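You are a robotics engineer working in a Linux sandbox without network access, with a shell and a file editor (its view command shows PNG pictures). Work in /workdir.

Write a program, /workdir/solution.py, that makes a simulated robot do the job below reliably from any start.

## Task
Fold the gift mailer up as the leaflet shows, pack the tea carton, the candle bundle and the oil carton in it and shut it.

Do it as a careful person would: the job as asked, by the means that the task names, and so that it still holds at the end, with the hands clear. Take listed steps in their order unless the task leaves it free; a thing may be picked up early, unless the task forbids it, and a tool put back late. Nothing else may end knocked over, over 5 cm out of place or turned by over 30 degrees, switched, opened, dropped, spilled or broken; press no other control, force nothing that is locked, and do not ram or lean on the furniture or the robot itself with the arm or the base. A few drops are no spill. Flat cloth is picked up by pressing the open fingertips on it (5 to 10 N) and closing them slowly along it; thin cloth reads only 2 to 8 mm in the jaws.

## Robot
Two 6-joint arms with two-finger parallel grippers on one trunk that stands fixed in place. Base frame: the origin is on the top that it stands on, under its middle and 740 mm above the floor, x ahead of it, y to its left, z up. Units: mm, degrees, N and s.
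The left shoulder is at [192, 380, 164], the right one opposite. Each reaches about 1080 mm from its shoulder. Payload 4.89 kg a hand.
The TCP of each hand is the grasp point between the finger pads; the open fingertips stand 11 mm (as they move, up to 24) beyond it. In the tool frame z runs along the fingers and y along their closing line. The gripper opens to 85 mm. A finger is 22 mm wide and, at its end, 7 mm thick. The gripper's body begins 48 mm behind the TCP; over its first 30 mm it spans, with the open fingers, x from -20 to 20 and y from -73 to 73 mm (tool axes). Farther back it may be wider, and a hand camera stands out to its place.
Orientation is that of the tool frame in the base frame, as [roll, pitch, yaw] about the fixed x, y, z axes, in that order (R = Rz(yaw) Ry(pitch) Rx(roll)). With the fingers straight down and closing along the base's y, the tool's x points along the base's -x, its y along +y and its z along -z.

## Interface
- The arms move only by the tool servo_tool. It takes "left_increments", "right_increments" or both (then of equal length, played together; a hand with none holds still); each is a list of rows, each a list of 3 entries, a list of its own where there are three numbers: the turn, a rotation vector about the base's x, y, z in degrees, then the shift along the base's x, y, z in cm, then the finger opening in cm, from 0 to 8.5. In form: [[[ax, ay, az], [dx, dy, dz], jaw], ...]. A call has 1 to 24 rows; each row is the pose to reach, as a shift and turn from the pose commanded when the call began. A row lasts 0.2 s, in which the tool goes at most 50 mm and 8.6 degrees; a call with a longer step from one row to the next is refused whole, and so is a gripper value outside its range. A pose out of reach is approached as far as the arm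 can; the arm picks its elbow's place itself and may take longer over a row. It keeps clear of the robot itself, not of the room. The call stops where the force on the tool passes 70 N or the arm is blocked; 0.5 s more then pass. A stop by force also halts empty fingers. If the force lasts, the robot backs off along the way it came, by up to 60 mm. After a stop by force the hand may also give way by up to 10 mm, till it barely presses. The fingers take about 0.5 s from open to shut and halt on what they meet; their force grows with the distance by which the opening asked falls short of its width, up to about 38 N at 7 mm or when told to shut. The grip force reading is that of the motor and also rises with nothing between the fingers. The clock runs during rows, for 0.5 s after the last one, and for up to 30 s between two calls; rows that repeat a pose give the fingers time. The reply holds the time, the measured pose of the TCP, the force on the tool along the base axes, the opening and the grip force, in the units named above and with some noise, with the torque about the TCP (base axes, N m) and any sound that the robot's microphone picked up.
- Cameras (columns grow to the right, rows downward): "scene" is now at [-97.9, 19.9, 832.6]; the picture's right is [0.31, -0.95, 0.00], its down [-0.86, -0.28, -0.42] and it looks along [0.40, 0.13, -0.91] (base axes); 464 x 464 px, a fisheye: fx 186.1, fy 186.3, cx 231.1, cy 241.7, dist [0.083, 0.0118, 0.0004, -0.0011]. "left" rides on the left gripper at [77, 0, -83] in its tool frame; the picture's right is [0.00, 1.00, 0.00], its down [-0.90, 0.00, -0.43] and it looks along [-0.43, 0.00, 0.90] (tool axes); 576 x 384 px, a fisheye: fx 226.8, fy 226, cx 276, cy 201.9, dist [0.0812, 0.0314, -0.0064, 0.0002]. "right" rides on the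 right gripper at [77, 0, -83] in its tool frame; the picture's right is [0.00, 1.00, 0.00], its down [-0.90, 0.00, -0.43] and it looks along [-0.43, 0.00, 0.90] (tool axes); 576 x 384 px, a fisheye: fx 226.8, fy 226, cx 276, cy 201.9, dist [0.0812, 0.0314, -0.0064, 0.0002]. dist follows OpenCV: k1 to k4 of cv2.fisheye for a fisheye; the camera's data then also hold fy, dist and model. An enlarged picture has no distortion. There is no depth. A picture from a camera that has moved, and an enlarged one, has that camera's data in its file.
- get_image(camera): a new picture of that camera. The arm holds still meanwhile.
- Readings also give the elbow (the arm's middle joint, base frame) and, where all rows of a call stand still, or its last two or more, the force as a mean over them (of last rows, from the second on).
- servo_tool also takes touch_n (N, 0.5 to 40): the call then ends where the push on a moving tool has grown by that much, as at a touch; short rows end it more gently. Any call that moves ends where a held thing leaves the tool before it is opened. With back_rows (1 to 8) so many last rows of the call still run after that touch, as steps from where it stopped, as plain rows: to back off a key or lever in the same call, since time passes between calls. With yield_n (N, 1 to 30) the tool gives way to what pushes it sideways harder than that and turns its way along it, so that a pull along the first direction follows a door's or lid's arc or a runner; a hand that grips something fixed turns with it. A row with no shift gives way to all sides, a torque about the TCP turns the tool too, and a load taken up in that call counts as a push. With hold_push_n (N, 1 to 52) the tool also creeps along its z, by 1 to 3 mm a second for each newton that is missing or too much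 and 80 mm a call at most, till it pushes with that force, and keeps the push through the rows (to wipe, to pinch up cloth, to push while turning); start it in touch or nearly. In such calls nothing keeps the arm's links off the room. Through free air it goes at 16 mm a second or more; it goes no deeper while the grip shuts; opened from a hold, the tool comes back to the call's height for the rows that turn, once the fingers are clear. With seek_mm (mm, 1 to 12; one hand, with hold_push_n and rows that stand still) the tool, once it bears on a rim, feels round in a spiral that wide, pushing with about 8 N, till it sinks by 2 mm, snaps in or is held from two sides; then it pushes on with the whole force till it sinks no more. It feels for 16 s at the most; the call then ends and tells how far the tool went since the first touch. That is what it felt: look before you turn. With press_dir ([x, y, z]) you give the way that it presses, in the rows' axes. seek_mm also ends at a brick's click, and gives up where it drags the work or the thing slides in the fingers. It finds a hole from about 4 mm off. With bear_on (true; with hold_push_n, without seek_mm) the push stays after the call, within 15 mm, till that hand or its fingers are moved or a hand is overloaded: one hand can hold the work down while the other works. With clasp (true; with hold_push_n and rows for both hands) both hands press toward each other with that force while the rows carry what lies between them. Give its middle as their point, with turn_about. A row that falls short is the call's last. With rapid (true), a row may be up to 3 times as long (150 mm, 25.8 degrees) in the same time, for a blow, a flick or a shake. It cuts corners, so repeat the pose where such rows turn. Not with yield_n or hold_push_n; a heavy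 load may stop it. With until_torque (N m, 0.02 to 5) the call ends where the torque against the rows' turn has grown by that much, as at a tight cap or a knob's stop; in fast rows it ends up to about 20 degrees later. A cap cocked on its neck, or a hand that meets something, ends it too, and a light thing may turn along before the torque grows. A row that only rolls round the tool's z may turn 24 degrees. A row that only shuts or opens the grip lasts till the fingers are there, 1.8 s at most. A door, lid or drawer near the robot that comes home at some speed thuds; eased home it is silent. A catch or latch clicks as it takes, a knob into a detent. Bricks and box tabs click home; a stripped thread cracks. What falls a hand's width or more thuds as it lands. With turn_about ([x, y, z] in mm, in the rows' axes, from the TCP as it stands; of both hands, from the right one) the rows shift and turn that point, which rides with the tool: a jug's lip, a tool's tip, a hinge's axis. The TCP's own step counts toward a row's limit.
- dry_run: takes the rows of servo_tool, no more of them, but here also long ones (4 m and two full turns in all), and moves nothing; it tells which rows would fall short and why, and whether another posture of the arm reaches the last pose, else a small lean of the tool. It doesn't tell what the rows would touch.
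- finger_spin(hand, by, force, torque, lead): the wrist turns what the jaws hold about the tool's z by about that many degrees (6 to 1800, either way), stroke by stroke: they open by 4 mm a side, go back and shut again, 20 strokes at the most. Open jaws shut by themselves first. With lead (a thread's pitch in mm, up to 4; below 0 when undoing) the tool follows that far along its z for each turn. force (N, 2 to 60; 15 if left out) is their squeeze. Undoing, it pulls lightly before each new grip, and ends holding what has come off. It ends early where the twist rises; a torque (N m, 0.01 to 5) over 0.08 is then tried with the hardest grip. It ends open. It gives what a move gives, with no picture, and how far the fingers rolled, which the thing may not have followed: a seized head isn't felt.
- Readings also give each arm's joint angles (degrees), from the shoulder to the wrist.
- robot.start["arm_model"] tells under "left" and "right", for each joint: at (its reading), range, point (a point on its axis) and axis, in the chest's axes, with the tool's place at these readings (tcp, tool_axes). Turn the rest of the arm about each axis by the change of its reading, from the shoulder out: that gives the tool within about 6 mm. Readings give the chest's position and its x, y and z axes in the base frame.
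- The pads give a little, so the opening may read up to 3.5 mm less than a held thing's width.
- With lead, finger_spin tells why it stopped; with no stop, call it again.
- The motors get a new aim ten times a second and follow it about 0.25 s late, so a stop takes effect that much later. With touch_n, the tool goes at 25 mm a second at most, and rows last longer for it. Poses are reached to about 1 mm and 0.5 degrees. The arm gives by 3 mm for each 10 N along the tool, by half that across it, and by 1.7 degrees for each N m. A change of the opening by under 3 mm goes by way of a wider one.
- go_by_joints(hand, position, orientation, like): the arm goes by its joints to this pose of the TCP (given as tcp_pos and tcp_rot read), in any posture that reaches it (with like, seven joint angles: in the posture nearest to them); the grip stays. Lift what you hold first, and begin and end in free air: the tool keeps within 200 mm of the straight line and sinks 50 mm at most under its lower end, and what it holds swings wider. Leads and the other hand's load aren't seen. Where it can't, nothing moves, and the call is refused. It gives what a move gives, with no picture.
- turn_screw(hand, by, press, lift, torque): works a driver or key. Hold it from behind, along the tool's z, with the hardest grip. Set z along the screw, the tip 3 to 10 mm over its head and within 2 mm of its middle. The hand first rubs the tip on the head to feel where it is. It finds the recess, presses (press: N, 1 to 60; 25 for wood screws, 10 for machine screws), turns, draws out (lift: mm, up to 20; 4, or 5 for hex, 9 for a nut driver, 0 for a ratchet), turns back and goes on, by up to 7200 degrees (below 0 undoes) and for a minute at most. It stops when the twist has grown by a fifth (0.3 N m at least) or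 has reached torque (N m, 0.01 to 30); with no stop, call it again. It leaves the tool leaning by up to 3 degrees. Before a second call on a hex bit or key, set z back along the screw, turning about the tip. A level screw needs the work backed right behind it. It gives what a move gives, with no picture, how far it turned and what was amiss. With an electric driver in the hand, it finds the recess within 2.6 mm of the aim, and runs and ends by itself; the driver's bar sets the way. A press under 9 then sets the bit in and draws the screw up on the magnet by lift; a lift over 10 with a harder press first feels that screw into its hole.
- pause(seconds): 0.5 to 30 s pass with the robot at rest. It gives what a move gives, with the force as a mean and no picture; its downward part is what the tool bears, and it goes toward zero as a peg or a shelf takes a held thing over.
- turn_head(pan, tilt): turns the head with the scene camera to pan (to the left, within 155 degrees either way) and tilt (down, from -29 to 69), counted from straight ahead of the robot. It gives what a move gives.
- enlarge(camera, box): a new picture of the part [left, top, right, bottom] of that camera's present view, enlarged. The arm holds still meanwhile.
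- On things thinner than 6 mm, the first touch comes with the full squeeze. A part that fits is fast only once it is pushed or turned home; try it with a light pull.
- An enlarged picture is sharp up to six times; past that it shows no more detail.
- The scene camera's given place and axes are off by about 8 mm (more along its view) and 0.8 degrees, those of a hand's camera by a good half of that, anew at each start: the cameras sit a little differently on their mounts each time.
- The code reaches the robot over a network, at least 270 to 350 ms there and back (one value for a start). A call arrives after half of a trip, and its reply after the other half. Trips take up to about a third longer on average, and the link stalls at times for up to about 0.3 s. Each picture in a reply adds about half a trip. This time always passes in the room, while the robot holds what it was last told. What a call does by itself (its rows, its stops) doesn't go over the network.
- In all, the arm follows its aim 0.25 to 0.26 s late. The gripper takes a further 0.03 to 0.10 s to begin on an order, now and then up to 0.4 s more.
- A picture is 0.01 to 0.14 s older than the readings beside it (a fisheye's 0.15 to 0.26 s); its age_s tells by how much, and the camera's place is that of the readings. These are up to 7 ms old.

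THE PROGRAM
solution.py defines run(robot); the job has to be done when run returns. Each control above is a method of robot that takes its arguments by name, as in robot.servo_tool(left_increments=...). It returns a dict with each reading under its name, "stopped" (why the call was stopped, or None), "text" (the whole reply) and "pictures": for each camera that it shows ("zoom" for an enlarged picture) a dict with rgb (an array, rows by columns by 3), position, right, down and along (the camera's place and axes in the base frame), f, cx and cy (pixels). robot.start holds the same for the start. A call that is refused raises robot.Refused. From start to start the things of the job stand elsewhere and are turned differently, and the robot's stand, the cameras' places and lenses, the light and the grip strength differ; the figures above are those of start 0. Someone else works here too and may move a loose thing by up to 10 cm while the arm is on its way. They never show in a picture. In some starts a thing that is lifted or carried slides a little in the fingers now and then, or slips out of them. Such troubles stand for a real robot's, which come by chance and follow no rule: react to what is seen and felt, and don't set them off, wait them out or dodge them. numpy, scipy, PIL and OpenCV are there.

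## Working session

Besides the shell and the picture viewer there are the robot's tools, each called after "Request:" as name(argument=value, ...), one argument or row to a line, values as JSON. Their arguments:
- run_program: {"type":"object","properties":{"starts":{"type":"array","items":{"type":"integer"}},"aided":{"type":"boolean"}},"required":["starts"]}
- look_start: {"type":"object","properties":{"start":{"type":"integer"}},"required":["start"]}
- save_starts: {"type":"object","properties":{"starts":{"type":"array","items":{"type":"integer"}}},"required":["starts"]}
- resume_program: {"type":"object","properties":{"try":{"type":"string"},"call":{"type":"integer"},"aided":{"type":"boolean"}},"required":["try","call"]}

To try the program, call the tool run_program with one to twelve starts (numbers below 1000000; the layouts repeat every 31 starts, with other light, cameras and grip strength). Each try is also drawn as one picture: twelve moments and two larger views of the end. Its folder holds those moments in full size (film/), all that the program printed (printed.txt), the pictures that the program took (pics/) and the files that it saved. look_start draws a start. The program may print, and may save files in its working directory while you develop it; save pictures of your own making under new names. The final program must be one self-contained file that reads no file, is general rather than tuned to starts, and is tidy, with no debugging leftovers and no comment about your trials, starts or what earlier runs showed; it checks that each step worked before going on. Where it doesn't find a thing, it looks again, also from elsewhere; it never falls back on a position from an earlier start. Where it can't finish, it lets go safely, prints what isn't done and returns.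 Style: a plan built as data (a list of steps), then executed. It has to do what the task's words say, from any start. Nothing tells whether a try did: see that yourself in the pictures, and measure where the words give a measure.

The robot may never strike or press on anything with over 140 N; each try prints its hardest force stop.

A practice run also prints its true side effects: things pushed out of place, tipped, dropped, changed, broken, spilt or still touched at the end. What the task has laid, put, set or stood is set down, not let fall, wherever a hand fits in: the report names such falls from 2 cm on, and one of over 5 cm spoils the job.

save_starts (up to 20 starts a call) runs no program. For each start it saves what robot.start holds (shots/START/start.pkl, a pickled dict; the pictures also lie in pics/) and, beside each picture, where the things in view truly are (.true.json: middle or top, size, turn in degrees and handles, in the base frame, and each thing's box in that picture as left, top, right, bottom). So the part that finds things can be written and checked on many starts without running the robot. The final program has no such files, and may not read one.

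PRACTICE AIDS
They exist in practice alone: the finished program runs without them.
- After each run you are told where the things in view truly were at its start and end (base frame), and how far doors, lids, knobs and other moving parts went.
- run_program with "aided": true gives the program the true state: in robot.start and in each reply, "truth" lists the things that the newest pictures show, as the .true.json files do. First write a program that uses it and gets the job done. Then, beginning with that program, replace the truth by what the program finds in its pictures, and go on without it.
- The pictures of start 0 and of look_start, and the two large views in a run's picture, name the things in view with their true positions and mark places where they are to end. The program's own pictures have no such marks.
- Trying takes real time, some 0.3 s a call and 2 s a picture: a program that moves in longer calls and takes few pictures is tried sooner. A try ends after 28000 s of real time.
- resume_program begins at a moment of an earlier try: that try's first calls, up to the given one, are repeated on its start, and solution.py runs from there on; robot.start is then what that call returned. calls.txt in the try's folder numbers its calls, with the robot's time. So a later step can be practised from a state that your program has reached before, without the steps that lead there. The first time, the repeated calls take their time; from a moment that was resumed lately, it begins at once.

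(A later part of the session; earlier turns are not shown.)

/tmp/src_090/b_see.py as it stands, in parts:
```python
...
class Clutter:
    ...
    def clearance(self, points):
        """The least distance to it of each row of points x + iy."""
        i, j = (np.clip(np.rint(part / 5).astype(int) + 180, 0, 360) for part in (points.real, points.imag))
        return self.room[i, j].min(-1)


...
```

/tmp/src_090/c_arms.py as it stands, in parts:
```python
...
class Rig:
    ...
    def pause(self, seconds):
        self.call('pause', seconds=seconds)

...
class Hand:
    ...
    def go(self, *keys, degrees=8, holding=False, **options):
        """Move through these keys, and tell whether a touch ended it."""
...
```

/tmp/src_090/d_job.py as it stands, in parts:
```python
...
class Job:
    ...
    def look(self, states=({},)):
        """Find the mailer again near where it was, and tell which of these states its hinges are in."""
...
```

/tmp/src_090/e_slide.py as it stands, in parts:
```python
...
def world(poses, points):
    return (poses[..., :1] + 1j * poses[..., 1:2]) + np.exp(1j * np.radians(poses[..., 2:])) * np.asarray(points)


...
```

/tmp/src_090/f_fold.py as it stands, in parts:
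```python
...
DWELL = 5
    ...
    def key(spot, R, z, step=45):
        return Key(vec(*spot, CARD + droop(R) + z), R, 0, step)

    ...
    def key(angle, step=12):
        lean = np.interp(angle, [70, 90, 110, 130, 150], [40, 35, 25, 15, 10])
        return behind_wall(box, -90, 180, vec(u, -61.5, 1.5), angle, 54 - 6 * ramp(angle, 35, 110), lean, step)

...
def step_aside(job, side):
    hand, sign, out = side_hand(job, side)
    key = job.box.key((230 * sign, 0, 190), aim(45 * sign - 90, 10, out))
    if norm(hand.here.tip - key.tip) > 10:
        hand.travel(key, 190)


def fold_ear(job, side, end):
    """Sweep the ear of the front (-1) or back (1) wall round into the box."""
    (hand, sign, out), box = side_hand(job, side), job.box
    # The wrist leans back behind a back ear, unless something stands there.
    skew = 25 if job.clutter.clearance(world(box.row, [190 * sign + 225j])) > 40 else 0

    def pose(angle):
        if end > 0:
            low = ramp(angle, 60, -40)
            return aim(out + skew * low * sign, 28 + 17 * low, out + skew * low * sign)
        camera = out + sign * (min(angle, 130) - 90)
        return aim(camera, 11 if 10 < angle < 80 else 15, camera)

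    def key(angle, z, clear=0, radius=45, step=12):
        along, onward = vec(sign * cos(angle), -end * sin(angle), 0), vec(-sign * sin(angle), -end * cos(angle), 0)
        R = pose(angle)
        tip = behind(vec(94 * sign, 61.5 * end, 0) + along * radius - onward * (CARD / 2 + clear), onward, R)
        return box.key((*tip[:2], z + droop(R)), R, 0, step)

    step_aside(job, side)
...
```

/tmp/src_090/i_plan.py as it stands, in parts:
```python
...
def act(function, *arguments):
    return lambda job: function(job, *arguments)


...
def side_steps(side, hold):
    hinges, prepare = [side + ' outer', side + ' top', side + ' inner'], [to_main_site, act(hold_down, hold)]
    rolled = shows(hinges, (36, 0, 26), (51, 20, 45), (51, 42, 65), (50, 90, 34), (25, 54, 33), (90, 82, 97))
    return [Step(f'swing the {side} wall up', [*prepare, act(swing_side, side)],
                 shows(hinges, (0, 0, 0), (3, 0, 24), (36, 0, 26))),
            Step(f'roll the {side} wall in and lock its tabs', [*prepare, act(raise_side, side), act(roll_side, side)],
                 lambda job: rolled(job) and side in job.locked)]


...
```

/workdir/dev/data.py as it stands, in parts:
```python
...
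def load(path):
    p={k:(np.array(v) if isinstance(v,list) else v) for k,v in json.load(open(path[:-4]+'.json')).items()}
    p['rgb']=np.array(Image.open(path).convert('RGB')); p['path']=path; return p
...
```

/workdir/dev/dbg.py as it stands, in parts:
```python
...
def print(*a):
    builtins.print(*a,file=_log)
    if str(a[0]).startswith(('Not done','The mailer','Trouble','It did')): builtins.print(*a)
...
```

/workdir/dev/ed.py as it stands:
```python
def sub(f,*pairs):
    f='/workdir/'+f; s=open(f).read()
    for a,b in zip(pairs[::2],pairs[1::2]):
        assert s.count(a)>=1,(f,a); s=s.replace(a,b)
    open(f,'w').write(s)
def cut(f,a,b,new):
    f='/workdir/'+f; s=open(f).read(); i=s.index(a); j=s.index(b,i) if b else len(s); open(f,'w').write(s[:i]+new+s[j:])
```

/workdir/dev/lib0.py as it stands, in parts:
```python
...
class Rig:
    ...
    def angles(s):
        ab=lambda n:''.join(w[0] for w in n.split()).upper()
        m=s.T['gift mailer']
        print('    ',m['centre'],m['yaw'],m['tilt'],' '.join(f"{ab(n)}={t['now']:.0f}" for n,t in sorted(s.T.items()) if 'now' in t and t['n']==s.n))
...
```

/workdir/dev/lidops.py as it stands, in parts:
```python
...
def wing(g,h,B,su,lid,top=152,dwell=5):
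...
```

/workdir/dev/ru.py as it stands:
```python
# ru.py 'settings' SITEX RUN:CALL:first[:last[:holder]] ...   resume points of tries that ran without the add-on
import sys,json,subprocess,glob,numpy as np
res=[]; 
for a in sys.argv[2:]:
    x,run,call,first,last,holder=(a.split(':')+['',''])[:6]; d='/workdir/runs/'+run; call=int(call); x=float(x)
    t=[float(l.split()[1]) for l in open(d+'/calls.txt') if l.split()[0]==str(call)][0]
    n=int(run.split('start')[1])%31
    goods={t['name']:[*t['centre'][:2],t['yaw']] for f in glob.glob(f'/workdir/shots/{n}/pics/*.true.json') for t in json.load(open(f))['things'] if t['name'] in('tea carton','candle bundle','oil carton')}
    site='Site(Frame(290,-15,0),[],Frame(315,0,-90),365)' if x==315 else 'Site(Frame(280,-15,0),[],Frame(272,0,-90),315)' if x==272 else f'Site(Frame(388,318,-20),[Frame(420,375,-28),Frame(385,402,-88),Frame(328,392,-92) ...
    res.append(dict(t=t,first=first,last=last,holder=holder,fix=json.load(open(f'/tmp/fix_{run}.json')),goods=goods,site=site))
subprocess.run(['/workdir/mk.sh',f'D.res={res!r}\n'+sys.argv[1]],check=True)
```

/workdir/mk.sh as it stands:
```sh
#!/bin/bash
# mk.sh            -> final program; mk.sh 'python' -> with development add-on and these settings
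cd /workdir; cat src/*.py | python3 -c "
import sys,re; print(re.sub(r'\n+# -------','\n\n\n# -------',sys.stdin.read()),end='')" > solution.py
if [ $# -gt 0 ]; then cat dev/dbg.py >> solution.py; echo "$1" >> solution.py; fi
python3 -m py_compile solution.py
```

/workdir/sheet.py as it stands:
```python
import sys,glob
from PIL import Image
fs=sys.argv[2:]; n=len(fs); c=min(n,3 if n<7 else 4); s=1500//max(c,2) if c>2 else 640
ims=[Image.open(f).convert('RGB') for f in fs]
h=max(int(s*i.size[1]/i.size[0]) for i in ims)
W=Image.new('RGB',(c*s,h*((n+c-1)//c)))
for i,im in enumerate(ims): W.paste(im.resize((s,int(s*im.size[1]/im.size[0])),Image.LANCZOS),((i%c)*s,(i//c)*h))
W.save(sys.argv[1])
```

Request:
resume_program(
  try="091_start120",
  call=237,
  aided=true,
)

```text
start 120: the program ran to its end; ended at 670 s after 32 calls; force stops 0; side effects: none; picture: runs/092_start120/film.png
truly, at the start (base frame, mm): gift mailer middle [200.0, 227.0, 2.0], turned 113.0 degrees; tea carton middle [123.0, 613.0, 18.0], turned 87.0 degrees; gift mailer inside top [197.0, 225.0, 3.0], turned 113.0 degrees; candle bundle middle [283.0, 598.0, 18.0], turned 82.0 degrees; oil carton middle [203.0, 605.0, 20.0], turned 87.0 degrees; gift mailer left front ear middle [335.0, 151.0, 2.0], turned to -0.0 degrees (shut 90.0, open 0.0); gift mailer left inner wall middle [281.0, 37.0, 2.0], turned to 0.0 degrees (shut 90.0, open 0.0); gift mailer left wall top middle [267.0, 71.0, 2.0], turned to 0.0 degrees (shut 90.0, open 0.0); gift mailer left outer wall middle [252.0, 105.0, 2.0], turned to 0.0 degrees (shut 90.0, open 0.0); gift mailer front wall middle [288.0, 264.0, 2.0], turned to 0.0 degrees (shut 90.0, open 0.0); order board middle [208.0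, 605.0, 4.0], turned 85.0 degrees; gift mailer left back ear middle [162.0, 77.0, 2.0], turned to 0.0 degrees (shut 90.0, open 0.0)
truly, at the end (base frame, mm): gift mailer middle [274.0, -1.0, 2.0], turned -90.0 degrees; tea carton middle [123.0, 613.0, 18.0], turned 87.0 degrees; gift mailer inside top [278.0, -1.0, 3.0], turned -90.0 degrees; candle bundle middle [283.0, 598.0, 18.0], turned 82.0 degrees; oil carton middle [203.0, 605.0, 20.0], turned 87.0 degrees; order board middle [208.0, 605.0, 4.0], turned 85.0 degrees
truly, parts that move: gift mailer left front ear turns from 90 (shut) to 0 (open) degrees: -0 at the start, -33.5 to 154.5 on the way, 89.5 at the end; gift mailer left inner wall turns from 90 (shut) to 0 (open) degrees: 0 at the start, 0 to 107.9 on the way, 99.3 at the end; gift mailer left wall top turns from 90 (shut) to 0 (open) degrees: 0 at the start, -0.9 to 99 on the way, 80 at the end; gift mailer left outer wall turns from 90 (shut) to 0 (open) degrees: 0 at the start, 0 to 90.4 on the way, 89.6 at the end; gift mailer front wall turns from 90 (shut) to 0 (open) degrees: 0 at the start, 0 to 148.4 on the way, 87.3 at the end; gift mailer left back ear turns from 90 (shut) to 0 (open) degrees: 0 at the start, -72.3 to 146.4 on the way, 89.7 at the end; gift mailer back wall turns from 90 (shut) to 0 (open) degrees: -0 at the start, -0.1 to 159.3 on the way, 83.6 at the end; gift mailer right front ear turns from 90 (shut) to 0 (open) degrees: -0 at the start, -33.5 to 152.5 on the way, 89.2 at the end
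It did not work to swing the right wall up.
Not done: swing the right wall up.
```

```bash
cd /workdir; cat runs/092_start120/log.txt | cut -c1-170
```

```text
[1] t=610 ok resume 
  [3] L:-44,-1,4 F(-2,-8,39) g0 R:228,2,192 F(0,1,-0) g0  | 274,-1,y-90 B89 F87 LBE90 LFE90 LI99 LO90 LT80 L-28 RBE69 RFE89
  [5] L:-44,-1,4 F(-2,-8,39) g0 R:254,1,20 F(0,-1,-0) g0  | 274,-1,y-90 
  [7] L:-44,-1,4 F(-2,-7,39) g0 R:253,0,7 F(-0,0,-1) g0  | 274,-1,y-90 
  [9] L:-44,-0,4 F(-2,-7,38) g0 R:253,1,2 F(-1,0,-0) g0  | 274,-1,y-90 
  [11] L:-44,-0,4 F(-2,-7,39) g0 R:253,0,0 F(0,-1,2) g0  | 274,-1,y-90 
  [13] L:-44,-0,4 F(-2,-6,38) g0 R:245,0,0 F(8,-1,1) g0  | 274,-1,y-90 
  [15] L:-44,0,4 F(-2,-5,39) g0 R:212,0,59 F(4,-0,3) g0  | 274,0,y-90 RI47 RT14
  [17] L:-44,0,4 F(-3,-6,37) g0 R:205,0,62 F(3,-2,4) g0  | 274,0,y-90 RI57 RT11
  [19] L:-44,0,4 F(-3,-6,38) g0 R:259,-1,44 F(-0,-0,-0) g0  | 274,0,y-90 RI26 RT-1
  [21] L:-44,0,4 F(-4,-5,38) g0 R:179,-7,80 F(1,-0,1) g0  | 274,-1,y-90 B85 RI54 RO22 RT12
  [23] L:-44,0,4 F(-2,-4,38) g0 R:225,-5,106 F(-0,0,-0) g0  | 274,-1,y-90 RI33 RT-1
  [25] L:-44,0,4 F(-2,-4,38) g0 R:229,0,190 F(-0,-0,0) g0  | 274,-1,y-90 RBE71
  [26] look1 err [0.1, 2.8, -0.2] [3, 0, 24] | 275,-1,y-90 
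It did not work to swing the right wall up.
[26] t=653 FAILED swing the right wall up 
Not done: swing the right wall up.
  [28] L:-43,-2,4 F(-3,-5,38) g0 R:791,77,301 F(1,-0,0) g0  | 275,-1,y-90 
  [30] L:-49,-3,177 F(0,-0,-0) g0 R:790,77,301 F(0,-0,0) g0  | 274,-1,y-90 T12
  [32] L:-789,74,298 F(0,0,-0) g0 R:790,77,301 F(-1,1,-0) g0  | 274,-1,y-90 
```

```bash
cd /workdir; python3 - <<'E'
import glob,json,re
for d in sorted(glob.glob('runs/07[48]_*')+glob.glob('runs/08[048]_*')):
    o={}
    for f in sorted(glob.glob(d+'/snap_*.json')):
        s=json.load(open(f)); T={t['name'].replace('gift mailer ',''):t.get('now') for t in s['truth']}
        for side in('left','right'):
            if s['tag']==f'swing the {side} wall up': o.setdefault(side,[]).append([round(T.get(k) or -1) for k in('back wall',side+' back ear',side+' front ear',side+' outer wall',side+' inner wall')])
    print(d[-11:],*[f"{k[0]} {v[0][:3]}>{v[-1]}" for k,v in o.items()])
E
```

```text
074_start32 l [78, 86, 89]>[78, 86, 89, 40, 26] r [89, -1, -1]>[86, 89, 89, -1, 29]
074_start34 l [76, 88, 89]>[76, 88, 89, 39, 26] r [90, -1, -1]>[84, 87, 90, -1, 28]
074_start37
074_start46 l [75, 87, 90]>[75, 87, 90, 41, 25] r [90, -1, -1]>[86, 90, 88, -1, 28]
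074_start47 l [76, 88, 90]>[76, 88, 90, 40, 26] r [91, -1, -1]>[85, 90, 89, -1, 28]
074_start48 l [75, 86, 89]>[75, 86, 89, 40, 26] r [90, -1, -1]>[86, 90, 90, -1, 27]
074_start53
074_start55
074_start60 l [74, 88, 89]>[74, 88, 89, 40, 26] r [89, -1, -1]>[82, 90, 90, -1, 26]
074_start61 l [77, 86, 89]>[77, 86, 89, 41, 25] r [89, -1, -1]>[85, 90, 89, -1, 27]
078_start33 l [76, 87, 89]>[76, 87, 89, 40, 26] r [90, -1, -1]>[86, 90, 89, -1, 26]
078_start35 l [74, 87, 88]>[74, 87, 88, 40, 25] r [90, -1, -1]>[86, 89, 89, -1, 28]
078_start36 l [76, 87, 89]>[76, 87, 89, 40, 26] r [90, -1, -1]>[86, 90, 89, -1, 26]
078_start37
078_start38 l [76, 87, 89]>[76, 87, 89, 40, 26] r [90, -1, -1]>[87, 90, 89, -1, 27]
078_start39 l [75, 87, 89]>[75, 87, 89, 40, 25] r [90, -1, -1]>[84, 86, 89, -1, 31]
078_start41 l [79, 86, 89]>[79, 86, 89, 40, 25] r [89, -1, -1]>[86, 89, 90, -1, 28]
078_start42 l [77, 87, 90]>[77, 87, 90, 41, 26] r [90, -1, -1]>[84, 86, 90, -1, 32]
078_start43 l [78, 86, 89]>[78, 86, 89, 40, 25] r [90, -1, -1]>[86, 90, 89, -1, 28]
078_start44 l [77, 87, 90]>[77, 87, 90, 40, 26] r [90, -1, -1]>[84, 87, 90, -1, 29]
078_start53
078_start55 l [76, 86, 89]>[76, 86, 89, 40, 25] r [90, -1, -1]>[85, 89, 89, -1, 28]
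080_start33
084_start37 l [76, 86, 89]>[76, 86, 89, 41, 26] r [90, -1, -1]>[86, 91, 90, -1, 26]
084_start45 l [79, 87, 89]>[79, 87, 89, -1, 26]
084_start49 l [79, 88, 88]>[79, 88, 88, -1, 26]
084_start50 l [77, 87, 90]>[77, 87, 90, 40, 26] r [90, -1, -1]>[86, 90, 89, -1, 27]
084_start51 l [75, 87, 89]>[75, 87, 89, 40, 26] r [90, -1, -1]>[86, 90, 88, -1, 27]
084_start52 l [76, 87, 89]>[76, 87, 89, 40, 27] r [90, -1, -1]>[86, 90, 89, -1, 27]
084_start53 l [79, 86, 89]>[79, 86, 89, -1, 26] r [90, -1, -1]>[86, 89, 90, -1, 29]
084_start54 l [77, 87, 89]>[77, 87, 89, 40, 26] r [90, -1, -1]>[86, 90, 89, -1, 27]
084_start55 l [76, 86, 90]>[76, 86, 90, 40, 26] r [90, -1, -1]>[86, 90, 90, -1, 26]
084_start56 l [76, 86, 90]>[76, 86, 90, 40, 26] r [89, -1, -1]>[86, 90, 89, -1, 26]
084_start57 l [75, 87, 88]>[75, 87, 88, 40, 25] r [90, -1, -1]>[86, 89, 88, -1, 28]
084_start59 l [75, 87, 88]>[75, 87, 88, 41, 25] r [90, -1, -1]>[86, 89, 89, -1, 29]
088_start45 l [77, 87, 90]>[77, 87, 90, 41, 26] r [90, -1, -1]>[84, 86, 89, -1, 33]
088_start49 l [78, 86, 91]>[78, 86, 91, 40, 25] r [90, -1, -1]>[84, 87, 88, -1, 34]
088_start53 l [79, 87, 89]>[79, 87, 89, -1, 26] r [90, -1, -1]>[85, 89, 90, -1, 28]
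088_start62 l [76, 87, 90]>[76, 87, 90, 40, 25] r [90, -1, -1]>[86, 90, 90, -1, 26]
088_start63 l [76, 87, 90]>[76, 87, 90, 40, 26] r [89, -1, -1]>[85, 89, 90, -1, 28]
088_start64 l [79, 87, 90]>[79, 87, 90, -1, 26] r [90, -1, -1]>[86, 90, 89, -1, 26]
088_start65 l [78, 87, 88]>[78, 87, 88, 40, 26] r [90, -1, -1]>[84, 86, 89, -1, 29]
088_start66 l [75, 87, 89]>[75, 87, 89, 40, 26] r [90, -1, -1]>[86, 89, 89, -1, 27]
088_start68 l [74, 86, 90]>[74, 86, 90, 40, 25] r [90, -1, -1]>[86, 89, 89, -1, 30]
088_start70 l [80, 87, 89]>[80, 87, 89, -1, 26] r [90, -1, -1]>[84, 86, 89, -1, 30]
088_start86
088_start91
```

```bash
cd /workdir; P=runs/091_start120/pics; ls $P | grep "zoom.png" | sed -n '18,40p' | tr '\n' ' '; awk '$4=="enlarge"||$4=="pause"{printf "%s:%s:%s ",$1,$2,substr($4,1,1)}' runs/091_start120/calls.txt
```

```text
138_zoom.png 144_zoom.png 158_zoom.png 172_zoom.png 175_zoom.png 184_zoom.png 187_zoom.png 192_zoom.png 202_zoom.png 211_zoom.png 216_zoom.png 222_zoom.png 231_zoom.png 240_zoom.png 253_zoom.png 271_zoom.png 276_zoom.png 281_zoom.png 295_zoom.png 300_zoom.png 304_zoom.png 309_zoom.png 313_zoom.png 6:17.6:p 7:17.9:e 9:18.9:e 12:24.8:p 13:25.1:e 15:26.1:e 18:32.1:p 19:32.4:e 20:32.9:e 22:38.0:p 23:38.3:e 24:38.8:e 30:53.7:e 31:54.3:e 58:115.3:e 70:141.1:e 73:148.8:e 78:157.5:e 90:193.2:p 98:213.8:e 100:220.3:e 108:240.4:e 110:246.4:e 115:256.3:e 127:289.2:e 132:307.9:p 139:328.4:e 141:335.7:e 149:357.2:e 152:365.2:e 157:373.9:e 162:396.2:p 165:403.2:e 170:424.2:p 173:431.6:e 178:445.2:e 183:453.9:e 188:476.1:p 191:483.1:e 196:504.1:p 199:511.4:e 211:543.8:e 227:587.8:e 232:601.4:e 237:610.1:e 250:647.3:e 254:661.7:e 258:676.0:e 262:690.4:e 266:704.8:e 
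```

```bash
cd /workdir; P=runs/091_start120/pics; python3 sheet.py /tmp/s.png $P/192_zoom.png $P/202_zoom.png $P/211_zoom.png $P/216_zoom.png $P/222_zoom.png $P/240_zoom.png
```

```text
(no output)
```

View /tmp/s.png

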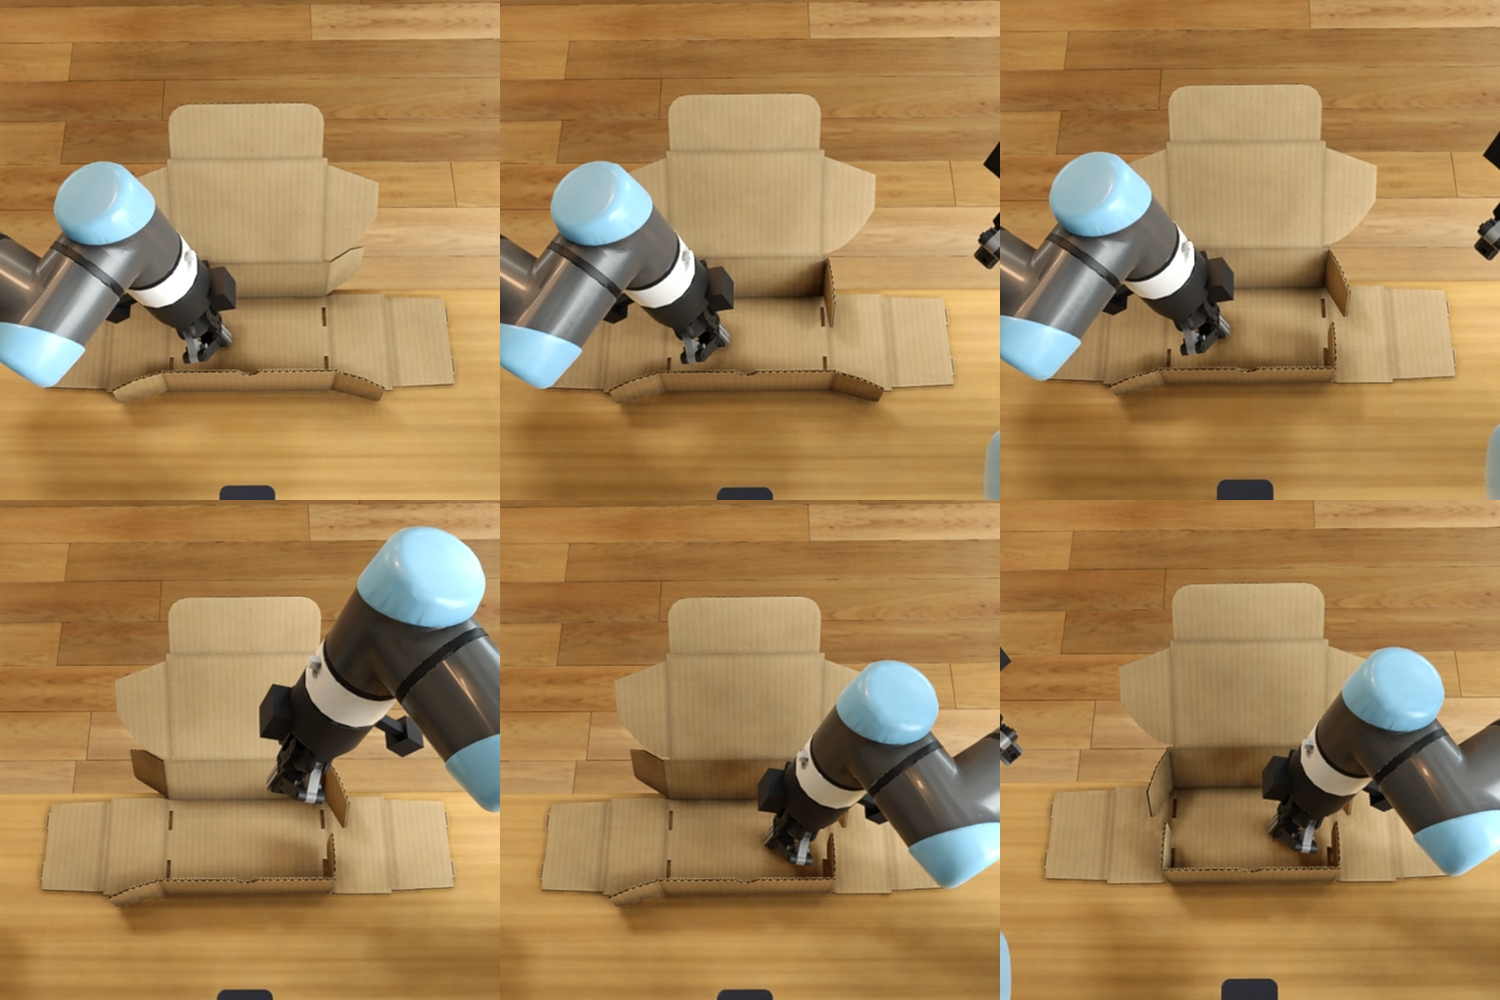

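```bash
cd /workdir; python3 dev/ru.py 'D.verbose=1; D.film=130; TRIES=1
_go=Hand.go
def go(self,*keys,**k):
    if "front ear" in D.tag and len(keys)>3:
        return [_go(self,q,**k) for q in keys][-1]
    return _go(self,*keys,**k)
Hand.go=go' "272:091_start120:165:right front ear:right front ear:LEFT_HOLD"
```

```text
(no output)
```

Request:
resume_program(
  try="091_start120",
  call=165,
  aided=true,
)

```text
start 120: the program ran to its end; ended at 475 s after 57 calls; force stops 0; side effects: none; picture: runs/093_start120/film.png
truly, at the start (base frame, mm): gift mailer middle [200.0, 227.0, 2.0], turned 113.0 degrees; tea carton middle [123.0, 613.0, 18.0], turned 87.0 degrees; gift mailer inside top [197.0, 225.0, 3.0], turned 113.0 degrees; candle bundle middle [283.0, 598.0, 18.0], turned 82.0 degrees; oil carton middle [203.0, 605.0, 20.0], turned 87.0 degrees; gift mailer left front ear middle [335.0, 151.0, 2.0], turned to -0.0 degrees (shut 90.0, open 0.0); gift mailer left inner wall middle [281.0, 37.0, 2.0], turned to 0.0 degrees (shut 90.0, open 0.0); gift mailer left wall top middle [267.0, 71.0, 2.0], turned to 0.0 degrees (shut 90.0, open 0.0); gift mailer left outer wall middle [252.0, 105.0, 2.0], turned to 0.0 degrees (shut 90.0, open 0.0); gift mailer front wall middle [288.0, 264.0, 2.0], turned to 0.0 degrees (shut 90.0, open 0.0); order board middle [208.0, 605.0, 4.0], turned 85.0 degrees; gift mailer left back ear middle [162.0, 77.0, 2.0], turned to 0.0 degrees (shut 90.0, open 0.0)
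truly, at the end (base frame, mm): gift mailer middle [272.0, 0.0, 2.0], turned -90.0 degrees; tea carton middle [123.0, 613.0, 18.0], turned 87.0 degrees; gift mailer inside top [276.0, 0.0, 3.0], turned -90.0 degrees; candle bundle middle [283.0, 598.0, 18.0], turned 82.0 degrees; oil carton middle [203.0, 605.0, 20.0], turned 87.0 degrees; order board middle [208.0, 605.0, 4.0], turned 85.0 degrees
truly, parts that move: gift mailer left front ear turns from 90 (shut) to 0 (open) degrees: -0 at the start, -33.5 to -0 on the way, -15.2 at the end; gift mailer left inner wall turns from 90 (shut) to 0 (open) degrees: 0 at the start, 0 to 0 on the way, -0 at the end; gift mailer left wall top turns from 90 (shut) to 0 (open) degrees: 0 at the start, 0 to 0 on the way, -0 at the end; gift mailer left outer wall turns from 90 (shut) to 0 (open) degrees: 0 at the start, 0 to 0.1 on the way, 0.1 at the end; gift mailer front wall turns from 90 (shut) to 0 (open) degrees: 0 at the start, 0 to 148.4 on the way, 80.6 at the end; gift mailer left back ear turns from 90 (shut) to 0 (open) degrees: 0 at the start, -72.3 to 0.1 on the way, -38.9 at the end; gift mailer back wall turns from 90 (shut) to 0 (open) degrees: -0 at the start, -0.1 to 159.3 on the way, 74.4 at the end; gift mailer right front ear turns from 90 (shut) to 0 (open) degrees: -0 at the start, -33.5 to 153.1 on the way, 90 at the end
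The mailer is folded, packed and shut.
```

```bash
cd /workdir; cat runs/093_start120/log.txt | cut -c1-130; ls runs/093_start120/pics | grep png | tail -30 | tr '\n' ' '
```

```text
[1] t=403 ok resume 
  [3] R:117,-108,86 F(-0,1,-0) g0  | 273,-1,y-90 B75 F87 LBE-39 LFE-15 L-31 RBE85 RFE-15
  [5] R:119,-108,9 F(0,-1,0) g0  | 273,-1,y-90 
  [7] R:128,-95,9 F(0,0,-0) g0  | 273,-1,y-90 
  [9] R:134,-84,10 F(0,1,-0) g0  | 273,-1,y-90 
  [11] R:139,-73,10 F(1,-0,1) g0  | 273,-1,y-90 
  [13] R:139,-62,11 F(-0,-1,0) g0  | 273,-1,y-90 RFE15
  [15] R:139,-50,15 F(1,-1,-0) g0  | 273,-1,y-90 RFE30
  [17] R:132,-34,19 F(1,-1,0) g0  | 273,-1,y-90 RFE52
  [19] R:121,-23,21 F(1,-0,-0) g0  | 273,-1,y-90 RFE71
  [21] R:105,-16,21 F(1,-1,1) g0  | 273,-1,y-90 RFE92
  [23] R:89,-15,21 F(2,-2,2) g0  | 273,-1,y-90 F83 RBE88 RFE111
  [25] R:74,-19,20 F(1,1,1) g0  | 273,-1,y-90 RBE85 RFE129
  [27] R:57,-30,19 F(1,0,0) g0  | 273,-1,y-90 F81 RFE153
  [30] R:64,-19,15 F(-0,1,0) g0  | 273,-1,y-90 RFE138
  [32] R:82,-17,12 F(1,1,0) g0  | 273,-1,y-90 RFE121
  [34] R:99,-15,8 F(0,-1,0) g0  | 273,-1,y-90 RBE62 RFE100
  [36] R:113,-20,8 F(1,0,0) g0  | 273,-1,y-90 RBE68 RFE90
  [38] R:136,-15,46 F(-1,0,0) g0  | 273,-1,y-90 
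  [40] R:161,-0,98 F(-0,0,0) g0  | 273,-1,y-90 
  [42] R:161,-1,110 F(0,0,0) g0  | 273,-1,y-90 
  [44] R:116,50,190 F(-1,1,-0) g0  | 273,-1,y-90 
  [46] R:176,78,191 F(2,-0,0) g0  | 273,-1,y-90 
  [48] R:229,1,189 F(-1,0,0) g0  | 273,-1,y-90 
  [49] look1 err [-0.8, -0.1, 0.4] [82] | 273,-1,y-90 
[49] t=456 ok fold the right front ear in 
The mailer is folded, packed and shut.
  [51] R:789,72,300 F(1,0,0) g0  | 273,-1,y-90 
  [53] L:-42,-1,177 F(0,-1,0) g0  | 272,0,y-90 T12
  [55] L:-704,98,298 F(0,1,0) g0  | 272,0,y-90 
  [57] L:-793,84,298 F(-1,1,-1) g0  | 272,0,y-90 
203_zoom.png 204_scene.png 206_zoom.png 208_zoom.png 210_zoom.png 212_zoom.png 214_zoom.png 216_zoom.png 218_zoom.png 220_zoom.png 222_zoom.png 225_zoom.png 227_zoom.png 229_zoom.png 231_zoom.png 234_zoom.png 236_zoom.png 238_zoom.png 240_zoom.png 242_zoom.png 244_zoom.png 247_zoom.png 249_zoom.png 251_zoom.png 253_zoom.png 254_zoom.png 256_zoom.png 258_zoom.png 261_zoom.png 263_zoom.png 
```

```bash
cd /workdir; python3 - <<'E'
import sys; sys.path.insert(0,'dev')
from ed import *
sub('src/f_fold.py',"""    # The wrist leans back behind a back ear, unless something stands there.
    skew = 25 if job.clutter.clearance(world(box.row, [190 * sign + 225j])) > 40 else 0

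    def pose(angle):
        if end > 0:
""","""    # A back ear begins bent back under the lid's wing. The wrist leans back behind it, unless something stands there.
    under_wing = end > 0 and job.angles[side + ' front ear'] < 45
    skew = 25 if job.clutter.clearance(world(box.row, [190 * sign + 225j])) > 40 else 0

    def pose(angle):
        if under_wing:
""","camera = out + sign * (min(angle, 130) - 90)","camera = out - end * sign * (min(angle, 130) - 90)",
"""    if end > 0:
        hand.go(box.key((165 * sign, 30, 100), pose(90)), box.key((195 * sign, 70, 77), pose(0)),
                *[box.key((u * sign, v, 16), pose(-42), 0, 25) for u, v in ((168, 121 + skew), (130, 121 + skew / 3))])
    else:
        hand.go(box.key((165 * sign, 0, 100), pose(90)), key(-35, 85, 14, 45, 45), key(-35, 7, 12, 45, 30))
    hand.go(*[key(*row) for row in ((-30, 7), (-15, 7), (0, 7), (15, 9), (30, 13), (50, 17), (70, 19))])
    hand.go(*[key(*row) for row in ((90, 19), (110, 18), (130, 17), (156, 16))])
    job.rig.pause(DWELL)
    hand.go(*[key(*row) for row in ((140, 12), (120, 8), (100, 6), (80, 6))],
            box.key((135 * sign, 15 * end, 45), pose(90)), box.key((160 * sign, 25 * (end > 0), 100), pose(90)))
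    step_aside(job, side)
""","""    sweep = [key(*row) for row in ((-30, 7), (-15, 7), (0, 7), (15, 9), (30, 13), (50, 17), (70, 19))]
    if under_wing:
        hand.go(box.key((165 * sign, 30, 100), pose(90)), box.key((195 * sign, 70, 77), pose(0)),
                *[box.key((u * sign, v, 16), pose(-42), 0, 25) for u, v in ((168, 121 + skew), (130, 121 + skew / 3))])
        hand.go(*sweep)
    elif end > 0:
        hand.go(box.key((165 * sign, 0, 100), pose(90)), key(70, 19, 28, 50, 25), sweep[-1])
    else:
        hand.go(box.key((165 * sign, 0, 100), pose(90)), key(-35, 85, 14, 45, 45), key(-35, 7, 12, 45, 30))
        hand.go(*sweep)
    hand.go(*[key(*row) for row in ((90, 19), (110, 18), (130, 17), (156, 16))])
    job.rig.pause(DWELL)
    # The way back is tighter where the knuckles have to pass the other ear.
    hand.go(*[key(*row, 0, 45 if under_wing else 36) for row in ((140, 12), (120, 8), (100, 6), (80, 6))],
            box.key((135 * sign, 20 * end, 45), pose(90)), box.key((160 * sign, 25 * under_wing, 100), pose(90)))
    step_aside(job, side)


def mend_ears(job, side):
    \"\"\"An ear that has sprung out over the side wall would jam it.\"\"\"
    for end, name in ((1, side + ' back ear'), (-1, side + ' front ear')):
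        if job.look([{name: angle} for angle in (45, 66, 87)])[name] < 80:
            fold_ear(job, side, end)
""")
sub('src/i_plan.py',"[*prepare, act(swing_side, side)]","[*prepare, act(mend_ears, side), act(swing_side, side)]")
E
python3 dev/ru.py 'D.verbose=1; D.film=130; TRIES=1
_go=Hand.go
def go(self,*keys,**k):
    if "front ear" in D.tag and len(keys)>3:
        return [_go(self,q,**k) for q in keys][-1]
    return _go(self,*keys,**k)
Hand.go=go' "272:091_start120:165:right front ear:right front ear:LEFT_HOLD" "272:091_start120:237:swing the right:roll the right:INNER_LEFT_HOLD"
```

```text
(no output)
```

Request:
resume_program(
  try="091_start120",
  call=165,
  aided=true,
)

```text
start 120: the program ran to its end; ended at 476 s after 57 calls; force stops 0; side effects: none; picture: runs/094_start120/film.png
truly, at the start (base frame, mm): gift mailer middle [200.0, 227.0, 2.0], turned 113.0 degrees; tea carton middle [123.0, 613.0, 18.0], turned 87.0 degrees; gift mailer inside top [197.0, 225.0, 3.0], turned 113.0 degrees; candle bundle middle [283.0, 598.0, 18.0], turned 82.0 degrees; oil carton middle [203.0, 605.0, 20.0], turned 87.0 degrees; gift mailer left front ear middle [335.0, 151.0, 2.0], turned to -0.0 degrees (shut 90.0, open 0.0); gift mailer left inner wall middle [281.0, 37.0, 2.0], turned to 0.0 degrees (shut 90.0, open 0.0); gift mailer left wall top middle [267.0, 71.0, 2.0], turned to 0.0 degrees (shut 90.0, open 0.0); gift mailer left outer wall middle [252.0, 105.0, 2.0], turned to 0.0 degrees (shut 90.0, open 0.0); gift mailer front wall middle [288.0, 264.0, 2.0], turned to 0.0 degrees (shut 90.0, open 0.0); order board middle [208.0, 605.0, 4.0], turned 85.0 degrees; gift mailer left back ear middle [162.0,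 77.0, 2.0], turned to 0.0 degrees (shut 90.0, open 0.0)
truly, at the end (base frame, mm): gift mailer middle [272.0, 0.0, 2.0], turned -90.0 degrees; tea carton middle [123.0, 613.0, 18.0], turned 87.0 degrees; gift mailer inside top [276.0, 0.0, 3.0], turned -90.0 degrees; candle bundle middle [283.0, 598.0, 18.0], turned 82.0 degrees; oil carton middle [203.0, 605.0, 20.0], turned 87.0 degrees; order board middle [208.0, 605.0, 4.0], turned 85.0 degrees
truly, parts that move: gift mailer left front ear turns from 90 (shut) to 0 (open) degrees: -0 at the start, -15.3 to -0 on the way, -15.2 at the end; gift mailer left inner wall turns from 90 (shut) to 0 (open) degrees: 0 at the start, 0 to 0 on the way, -0 at the end; gift mailer left wall top turns from 90 (shut) to 0 (open) degrees: 0 at the start, 0 to 0 on the way, -0 at the end; gift mailer left outer wall turns from 90 (shut) to 0 (open) degrees: 0 at the start, 0 to 0.1 on the way, 0.1 at the end; gift mailer front wall turns from 90 (shut) to 0 (open) degrees: 0 at the start, 0 to 87.3 on the way, 81 at the end; gift mailer left back ear turns from 90 (shut) to 0 (open) degrees: 0 at the start, -38.9 to 0 on the way, -38.9 at the end; gift mailer back wall turns from 90 (shut) to 0 (open) degrees: 74.9 at the start, 73.8 to 74.9 on the way, 74.2 at the end; gift mailer right back ear turns from 90 (shut) to 0 (open) degrees: 85.3 at the start, 73.3 to 88.1 on the way, 73.3 at the end
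The mailer is folded, packed and shut.
```

Request:
resume_program(
  try="091_start120",
  call=237,
  aided=true,
)

```text
start 120: the program ran to its end; ended at 762 s after 85 calls; force stops 0; side effects: none; picture: runs/095_start120/film.png
truly, at the start (base frame, mm): gift mailer middle [200.0, 227.0, 2.0], turned 113.0 degrees; tea carton middle [123.0, 613.0, 18.0], turned 87.0 degrees; gift mailer inside top [197.0, 225.0, 3.0], turned 113.0 degrees; candle bundle middle [283.0, 598.0, 18.0], turned 82.0 degrees; oil carton middle [203.0, 605.0, 20.0], turned 87.0 degrees; gift mailer left front ear middle [335.0, 151.0, 2.0], turned to -0.0 degrees (shut 90.0, open 0.0); gift mailer left inner wall middle [281.0, 37.0, 2.0], turned to 0.0 degrees (shut 90.0, open 0.0); gift mailer left wall top middle [267.0, 71.0, 2.0], turned to 0.0 degrees (shut 90.0, open 0.0); gift mailer left outer wall middle [252.0, 105.0, 2.0], turned to 0.0 degrees (shut 90.0, open 0.0); gift mailer front wall middle [288.0, 264.0, 2.0], turned to 0.0 degrees (shut 90.0, open 0.0); order board middle [208.0, 605.0, 4.0], turned 85.0 degrees; gift mailer left back ear middle [162.0, 77.0, 2.0], turned to 0.0 degrees (shut 90.0, open 0.0)
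truly, at the end (base frame, mm): gift mailer middle [276.0, 0.0, 2.0], turned -90.0 degrees; tea carton middle [123.0, 613.0, 18.0], turned 87.0 degrees; gift mailer inside top [280.0, 0.0, 3.0], turned -90.0 degrees; candle bundle middle [283.0, 598.0, 18.0], turned 82.0 degrees; oil carton middle [203.0, 605.0, 20.0], turned 87.0 degrees; order board middle [208.0, 605.0, 4.0], turned 85.0 degrees
truly, parts that move: gift mailer left front ear turns from 90 (shut) to 0 (open) degrees: -0 at the start, -0 to 89.5 on the way, 89.5 at the end; gift mailer left inner wall turns from 90 (shut) to 0 (open) degrees: 0 at the start, 0 to 99.4 on the way, 99.1 at the end; gift mailer left wall top turns from 90 (shut) to 0 (open) degrees: 0 at the start, 0 to 80.2 on the way, 80.2 at the end; gift mailer left outer wall turns from 90 (shut) to 0 (open) degrees: 0 at the start, 0 to 89.7 on the way, 89.6 at the end; gift mailer front wall turns from 90 (shut) to 0 (open) degrees: 0 at the start, 0 to 87.4 on the way, 87.2 at the end; gift mailer left back ear turns from 90 (shut) to 0 (open) degrees: 0 at the start, 0 to 0 on the way, 0 at the end; gift mailer back wall turns from 90 (shut) to 0 (open) degrees: 89 at the start, 83.7 to 89 on the way, 84.2 at the end; gift mailer lid turns from 90 (shut) to 0 (open) degrees: -27.8 at the start, -36.4 to -27.8 on the way, -35.2 at the end
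The mailer is folded, packed and shut.
```

```bash
cd /workdir; sed -n 10,24p runs/094_start120/log.txt | cut -c1-130; cat runs/095_start120/log.txt | cut -c1-130
```

```text
  [19] R:121,-23,21 F(1,-0,-1) g0  | 273,-1,y-90 RFE72
  [21] R:105,-16,21 F(1,-0,1) g0  | 273,-1,y-90 RFE92
  [23] R:89,-15,21 F(2,-4,4) g0  | 273,-1,y-90 F84 RBE88 RFE111
  [25] R:73,-18,20 F(1,0,1) g0  | 273,-1,y-90 RBE85 RFE130
  [27] R:57,-29,19 F(0,-0,0) g0  | 273,-1,y-90 RFE153
  [30] R:70,-24,15 F(1,1,0) g0  | 273,-1,y-90 RFE139
  [32] R:86,-25,11 F(1,0,-0) g0  | 273,-1,y-90 RFE123
  [34] R:100,-23,9 F(-1,-0,1) g0  | 273,-1,y-90 RBE73 RFE101
  [36] R:112,-28,9 F(1,1,0) g0  | 273,-1,y-90 RFE90
  [38] R:136,-20,45 F(-1,-0,0) g0  | 273,-1,y-90 
  [40] R:161,-0,99 F(-1,0,-0) g0  | 273,-1,y-90 
  [42] R:161,-0,109 F(-0,0,0) g0  | 273,-1,y-90 
  [44] R:117,50,190 F(-1,1,-0) g0  | 273,-1,y-90 
  [46] R:177,78,190 F(2,-0,0) g0  | 273,-1,y-90 
  [48] R:229,1,189 F(-0,0,0) g0  | 273,-1,y-90 
[1] t=610 ok resume 
  [2] look1 err [0.6, 2.1, 0.2] [66] | 273,-1,y-90 B89 F87 LFE90 LI99 LO90 LT80 L-28 RBE69 RFE89
  [4] R:229,2,192 F(0,1,-0) g0  | 274,-1,y-90 
  [6] R:122,24,21 F(0,-1,0) g0  | 274,-1,y-90 L-36 RBE72 RG-4
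  [8] R:57,31,19 F(-0,0,0) g0  | 274,-1,y-90 RBE156 RG-2
  [11] R:162,-3,100 F(1,0,0) g0  | 274,-1,y-90 B84 RBE93 RFE72
  [13] R:231,1,190 F(-0,-0,0) g0  | 274,-1,y-90 
  [14] look1 err [0.3, 2.1, -0.0] [66] | 274,-1,y-90 
  [16] R:115,-108,88 F(1,0,0) g0  | 274,-1,y-90 
  [18] R:115,-106,10 F(0,-0,-0) g0  | 274,-1,y-90 
  [20] R:121,-23,21 F(0,0,1) g0  | 275,-1,y-90 RFE75
  [22] R:58,-30,19 F(-0,0,-1) g0  | 275,-1,y-90 RFE156
  [25] R:160,0,101 F(0,-0,0) g0  | 275,-1,y-90 RBE75 RFE93
  [27] R:229,0,188 F(0,-0,-0) g0  | 275,-1,y-90 
  [29] R:253,0,21 F(-0,-0,1) g0  | 275,-1,y-90 
  [31] R:253,0,6 F(-0,-0,0) g0  | 275,-1,y-90 
  [33] R:254,0,3 F(-1,1,0) g0  | 275,-1,y-90 
  [35] R:254,0,0 F(0,0,2) g0  | 275,-1,y-90 
  [37] R:246,1,0 F(16,-1,6) g0  | 275,-1,y-90 
  [39] R:212,1,60 F(3,-1,2) g0  | 275,-1,y-90 RI47 RT14
  [41] R:205,1,63 F(2,1,3) g0  | 275,-1,y-90 RI57 RT11
  [43] R:261,-0,46 F(-1,-1,-1) g0  | 275,-1,y-90 RI26 RT-1
  [45] R:178,-7,79 F(2,-0,1) g0  | 275,-1,y-90 RI49 RO28 RT10
  [47] R:226,-6,104 F(1,0,-0) g0  | 275,-1,y-90 RBE91 RI27 RO40 RT1
  [49] R:228,-1,188 F(0,-1,0) g0  | 275,-1,y-90 
  [50] look1 err [0.7, 2.3, -0.4] [36, 0, 26] | 275,-1,y-90 
[50] t=706 ok swing the right wall up 
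  [52] R:107,-0,53 F(4,1,-2) g0  | 276,-1,y-90 RO90
  [54] R:96,0,74 F(2,2,4) g34  | 276,-1,y-90 RI56 RT17
  [56] R:88,0,62 F(1,0,4) g34  | 276,-1,y-90 RT43
  [57] STOP row 7 (right hand): the held thing left the tool;
  [58] R:90,0,29 F(1,-0,0) g24 touch | 276,-1,y-90 RFE90 RI70 RT86
  [60] R:89,0,30 F(3,-1,2) g26  | 276,-1,y-90 
  [62] R:90,20,27 F(2,-0,1) g25  | 276,-1,y-90 RI72 RT89
  [64] R:97,20,28 F(9,-2,7) g10  | 276,-1,y-90 RI110 RT70
  [66] R:96,20,27 F(6,-0,3) g10  | 276,-1,y-90 
  [68] R:97,20,14 F(9,-0,7) g10  | 276,-1,y-90 RI102 RT78
  [69] STOP row 4 (right hand): the held thing left the tool;
  [69] heard click, click
  [70] R:97,20,13 F(4,-0,4) g10 touch | 276,-1,y-90 RI94 RT86
  [71] STOP row 3 (right hand): the held thing left the tool;
  [72] R:97,20,12 F(2,0,2) g10 touch | 276,-1,y-90 
  [74] R:97,21,12 F(6,1,13) g10  | 276,-1,y-90 
  [76] R:97,21,95 F(-0,-0,-0) g30  | 276,-1,y-90 
  [78] R:229,-1,191 F(0,-1,-0) g0  | 276,-1,y-90 
  [79] look1 err [-0.3, 1.5, 0.0] [90, 82, 97] | 276,-1,y-90 
[79] t=744 ok roll the right wall in and lock its tabs 
The mailer is folded, packed and shut.
  [81] R:791,75,300 F(-0,0,-0) g0  | 276,-1,y-90 
  [83] L:-49,-4,176 F(0,-0,-0) g0  | 276,0,y-90 T12
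  [85] L:-790,75,298 F(-0,-0,-1) g0  | 276,0,y-90 
```

```bash
cd /workdir; python3 - <<'E'
import sys; sys.path.insert(0,'dev')
from ed import *
sub('src/f_fold.py',"""    # The way back is tighter where the knuckles have to pass the other ear.
    hand.go(*[key(*row, 0, 45 if under_wing else 36) for row in ((140, 12), (120, 8), (100, 6), (80, 6))],
            box.key((135 * sign, 20 * end, 45), pose(90)), box.key((160 * sign, 25 * under_wing, 100), pose(90)))
""","""    # Where the knuckles have to pass the other ear, the way back is higher and tighter.
    way_back = [key(angle, z) if under_wing else key(angle, 21, 0, 39)
                for angle, z in ((140, 12), (120, 8), (100, 6), (80, 6))]
    hand.go(*way_back, box.key((135 * sign, 15 * end, 45), pose(90)), box.key((160 * sign, 25 * under_wing, 100), pose(90)))
""")
E
python3 dev/ru.py 'D.verbose=1; D.film=130; TRIES=1
_go=Hand.go
def go(self,*keys,**k):
    if "front ear" in D.tag and len(keys)>3:
        return [_go(self,q,**k) for q in keys][-1]
    return _go(self,*keys,**k)
Hand.go=go' "272:091_start120:165:right front ear:right front ear:LEFT_HOLD" "272:091_start120:237:swing the right:swing the right:INNER_LEFT_HOLD"
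```

```text
(no output)
```

Request:
resume_program(
  try="091_start120",
  call=165,
  aided=true,
)

```text
start 120: the program ran to its end; ended at 476 s after 57 calls; force stops 0; side effects: none; picture: runs/096_start120/film.png
truly, at the start (base frame, mm): gift mailer middle [200.0, 227.0, 2.0], turned 113.0 degrees; tea carton middle [123.0, 613.0, 18.0], turned 87.0 degrees; gift mailer inside top [197.0, 225.0, 3.0], turned 113.0 degrees; candle bundle middle [283.0, 598.0, 18.0], turned 82.0 degrees; oil carton middle [203.0, 605.0, 20.0], turned 87.0 degrees; gift mailer left front ear middle [335.0, 151.0, 2.0], turned to -0.0 degrees (shut 90.0, open 0.0); gift mailer left inner wall middle [281.0, 37.0, 2.0], turned to 0.0 degrees (shut 90.0, open 0.0); gift mailer left wall top middle [267.0, 71.0, 2.0], turned to 0.0 degrees (shut 90.0, open 0.0); gift mailer left outer wall middle [252.0, 105.0, 2.0], turned to 0.0 degrees (shut 90.0, open 0.0); gift mailer front wall middle [288.0, 264.0, 2.0], turned to 0.0 degrees (shut 90.0, open 0.0); order board middle [208.0, 605.0, 4.0], turned 85.0 degrees; gift mailer left back ear middle [162.0, 77.0, 2.0], turned to 0.0 degrees (shut 90.0, open 0.0)
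truly, at the end (base frame, mm): gift mailer middle [273.0, 0.0, 2.0], turned -90.0 degrees; tea carton middle [123.0, 613.0, 18.0], turned 87.0 degrees; gift mailer inside top [277.0, 0.0, 3.0], turned -90.0 degrees; candle bundle middle [283.0, 598.0, 18.0], turned 82.0 degrees; oil carton middle [203.0, 605.0, 20.0], turned 87.0 degrees; order board middle [208.0, 605.0, 4.0], turned 85.0 degrees
truly, parts that move: gift mailer left front ear turns from 90 (shut) to 0 (open) degrees: -0 at the start, -15.3 to -0 on the way, -15.2 at the end; gift mailer left inner wall turns from 90 (shut) to 0 (open) degrees: 0 at the start, 0 to 0 on the way, -0 at the end; gift mailer left wall top turns from 90 (shut) to 0 (open) degrees: 0 at the start, 0 to 0 on the way, -0 at the end; gift mailer left outer wall turns from 90 (shut) to 0 (open) degrees: 0 at the start, 0 to 0.1 on the way, 0.1 at the end; gift mailer front wall turns from 90 (shut) to 0 (open) degrees: 0 at the start, 0 to 87.3 on the way, 79.7 at the end; gift mailer left back ear turns from 90 (shut) to 0 (open) degrees: 0 at the start, -38.9 to 0 on the way, -38.9 at the end; gift mailer back wall turns from 90 (shut) to 0 (open) degrees: 74.9 at the start, 74.5 to 74.9 on the way, 74.6 at the end; gift mailer right back ear turns from 90 (shut) to 0 (open) degrees: 85.3 at the start, 85.3 to 88.7 on the way, 85.3 at the end
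The mailer is folded, packed and shut.
```

Request:
resume_program(
  try="091_start120",
  call=237,
  aided=true,
)

```text
start 120: the program ran to its end; ended at 694 s after 43 calls; force stops 0; side effects: none; picture: runs/097_start120/film.png
truly, at the start (base frame, mm): gift mailer middle [200.0, 227.0, 2.0], turned 113.0 degrees; tea carton middle [123.0, 613.0, 18.0], turned 87.0 degrees; gift mailer inside top [197.0, 225.0, 3.0], turned 113.0 degrees; candle bundle middle [283.0, 598.0, 18.0], turned 82.0 degrees; oil carton middle [203.0, 605.0, 20.0], turned 87.0 degrees; gift mailer left front ear middle [335.0, 151.0, 2.0], turned to -0.0 degrees (shut 90.0, open 0.0); gift mailer left inner wall middle [281.0, 37.0, 2.0], turned to 0.0 degrees (shut 90.0, open 0.0); gift mailer left wall top middle [267.0, 71.0, 2.0], turned to 0.0 degrees (shut 90.0, open 0.0); gift mailer left outer wall middle [252.0, 105.0, 2.0], turned to 0.0 degrees (shut 90.0, open 0.0); gift mailer front wall middle [288.0, 264.0, 2.0], turned to 0.0 degrees (shut 90.0, open 0.0); order board middle [208.0, 605.0, 4.0], turned 85.0 degrees; gift mailer left back ear middle [162.0, 77.0, 2.0], turned to 0.0 degrees (shut 90.0, open 0.0)
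truly, at the end (base frame, mm): gift mailer middle [275.0, 0.0, 2.0], turned -90.0 degrees; tea carton middle [123.0, 613.0, 18.0], turned 87.0 degrees; gift mailer inside top [279.0, 0.0, 3.0], turned -90.0 degrees; candle bundle middle [283.0, 598.0, 18.0], turned 82.0 degrees; oil carton middle [203.0, 605.0, 20.0], turned 87.0 degrees; order board middle [208.0, 605.0, 4.0], turned 85.0 degrees
truly, parts that move: gift mailer left front ear turns from 90 (shut) to 0 (open) degrees: -0 at the start, -0 to 89.5 on the way, 89.5 at the end; gift mailer left inner wall turns from 90 (shut) to 0 (open) degrees: 0 at the start, 0 to 99.4 on the way, 99.3 at the end; gift mailer left wall top turns from 90 (shut) to 0 (open) degrees: 0 at the start, 0 to 80 on the way, 80 at the end; gift mailer left outer wall turns from 90 (shut) to 0 (open) degrees: 0 at the start, 0 to 89.7 on the way, 89.7 at the end; gift mailer front wall turns from 90 (shut) to 0 (open) degrees: 0 at the start, 0 to 87.4 on the way, 87.3 at the end; gift mailer left back ear turns from 90 (shut) to 0 (open) degrees: 0 at the start, 0 to 0 on the way, 0 at the end; gift mailer back wall turns from 90 (shut) to 0 (open) degrees: 89 at the start, 88.2 to 89 on the way, 88.2 at the end; gift mailer lid turns from 90 (shut) to 0 (open) degrees: -27.8 at the start, -36.3 to -27.8 on the way, -35.3 at the end
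The mailer is folded, packed and shut.
```

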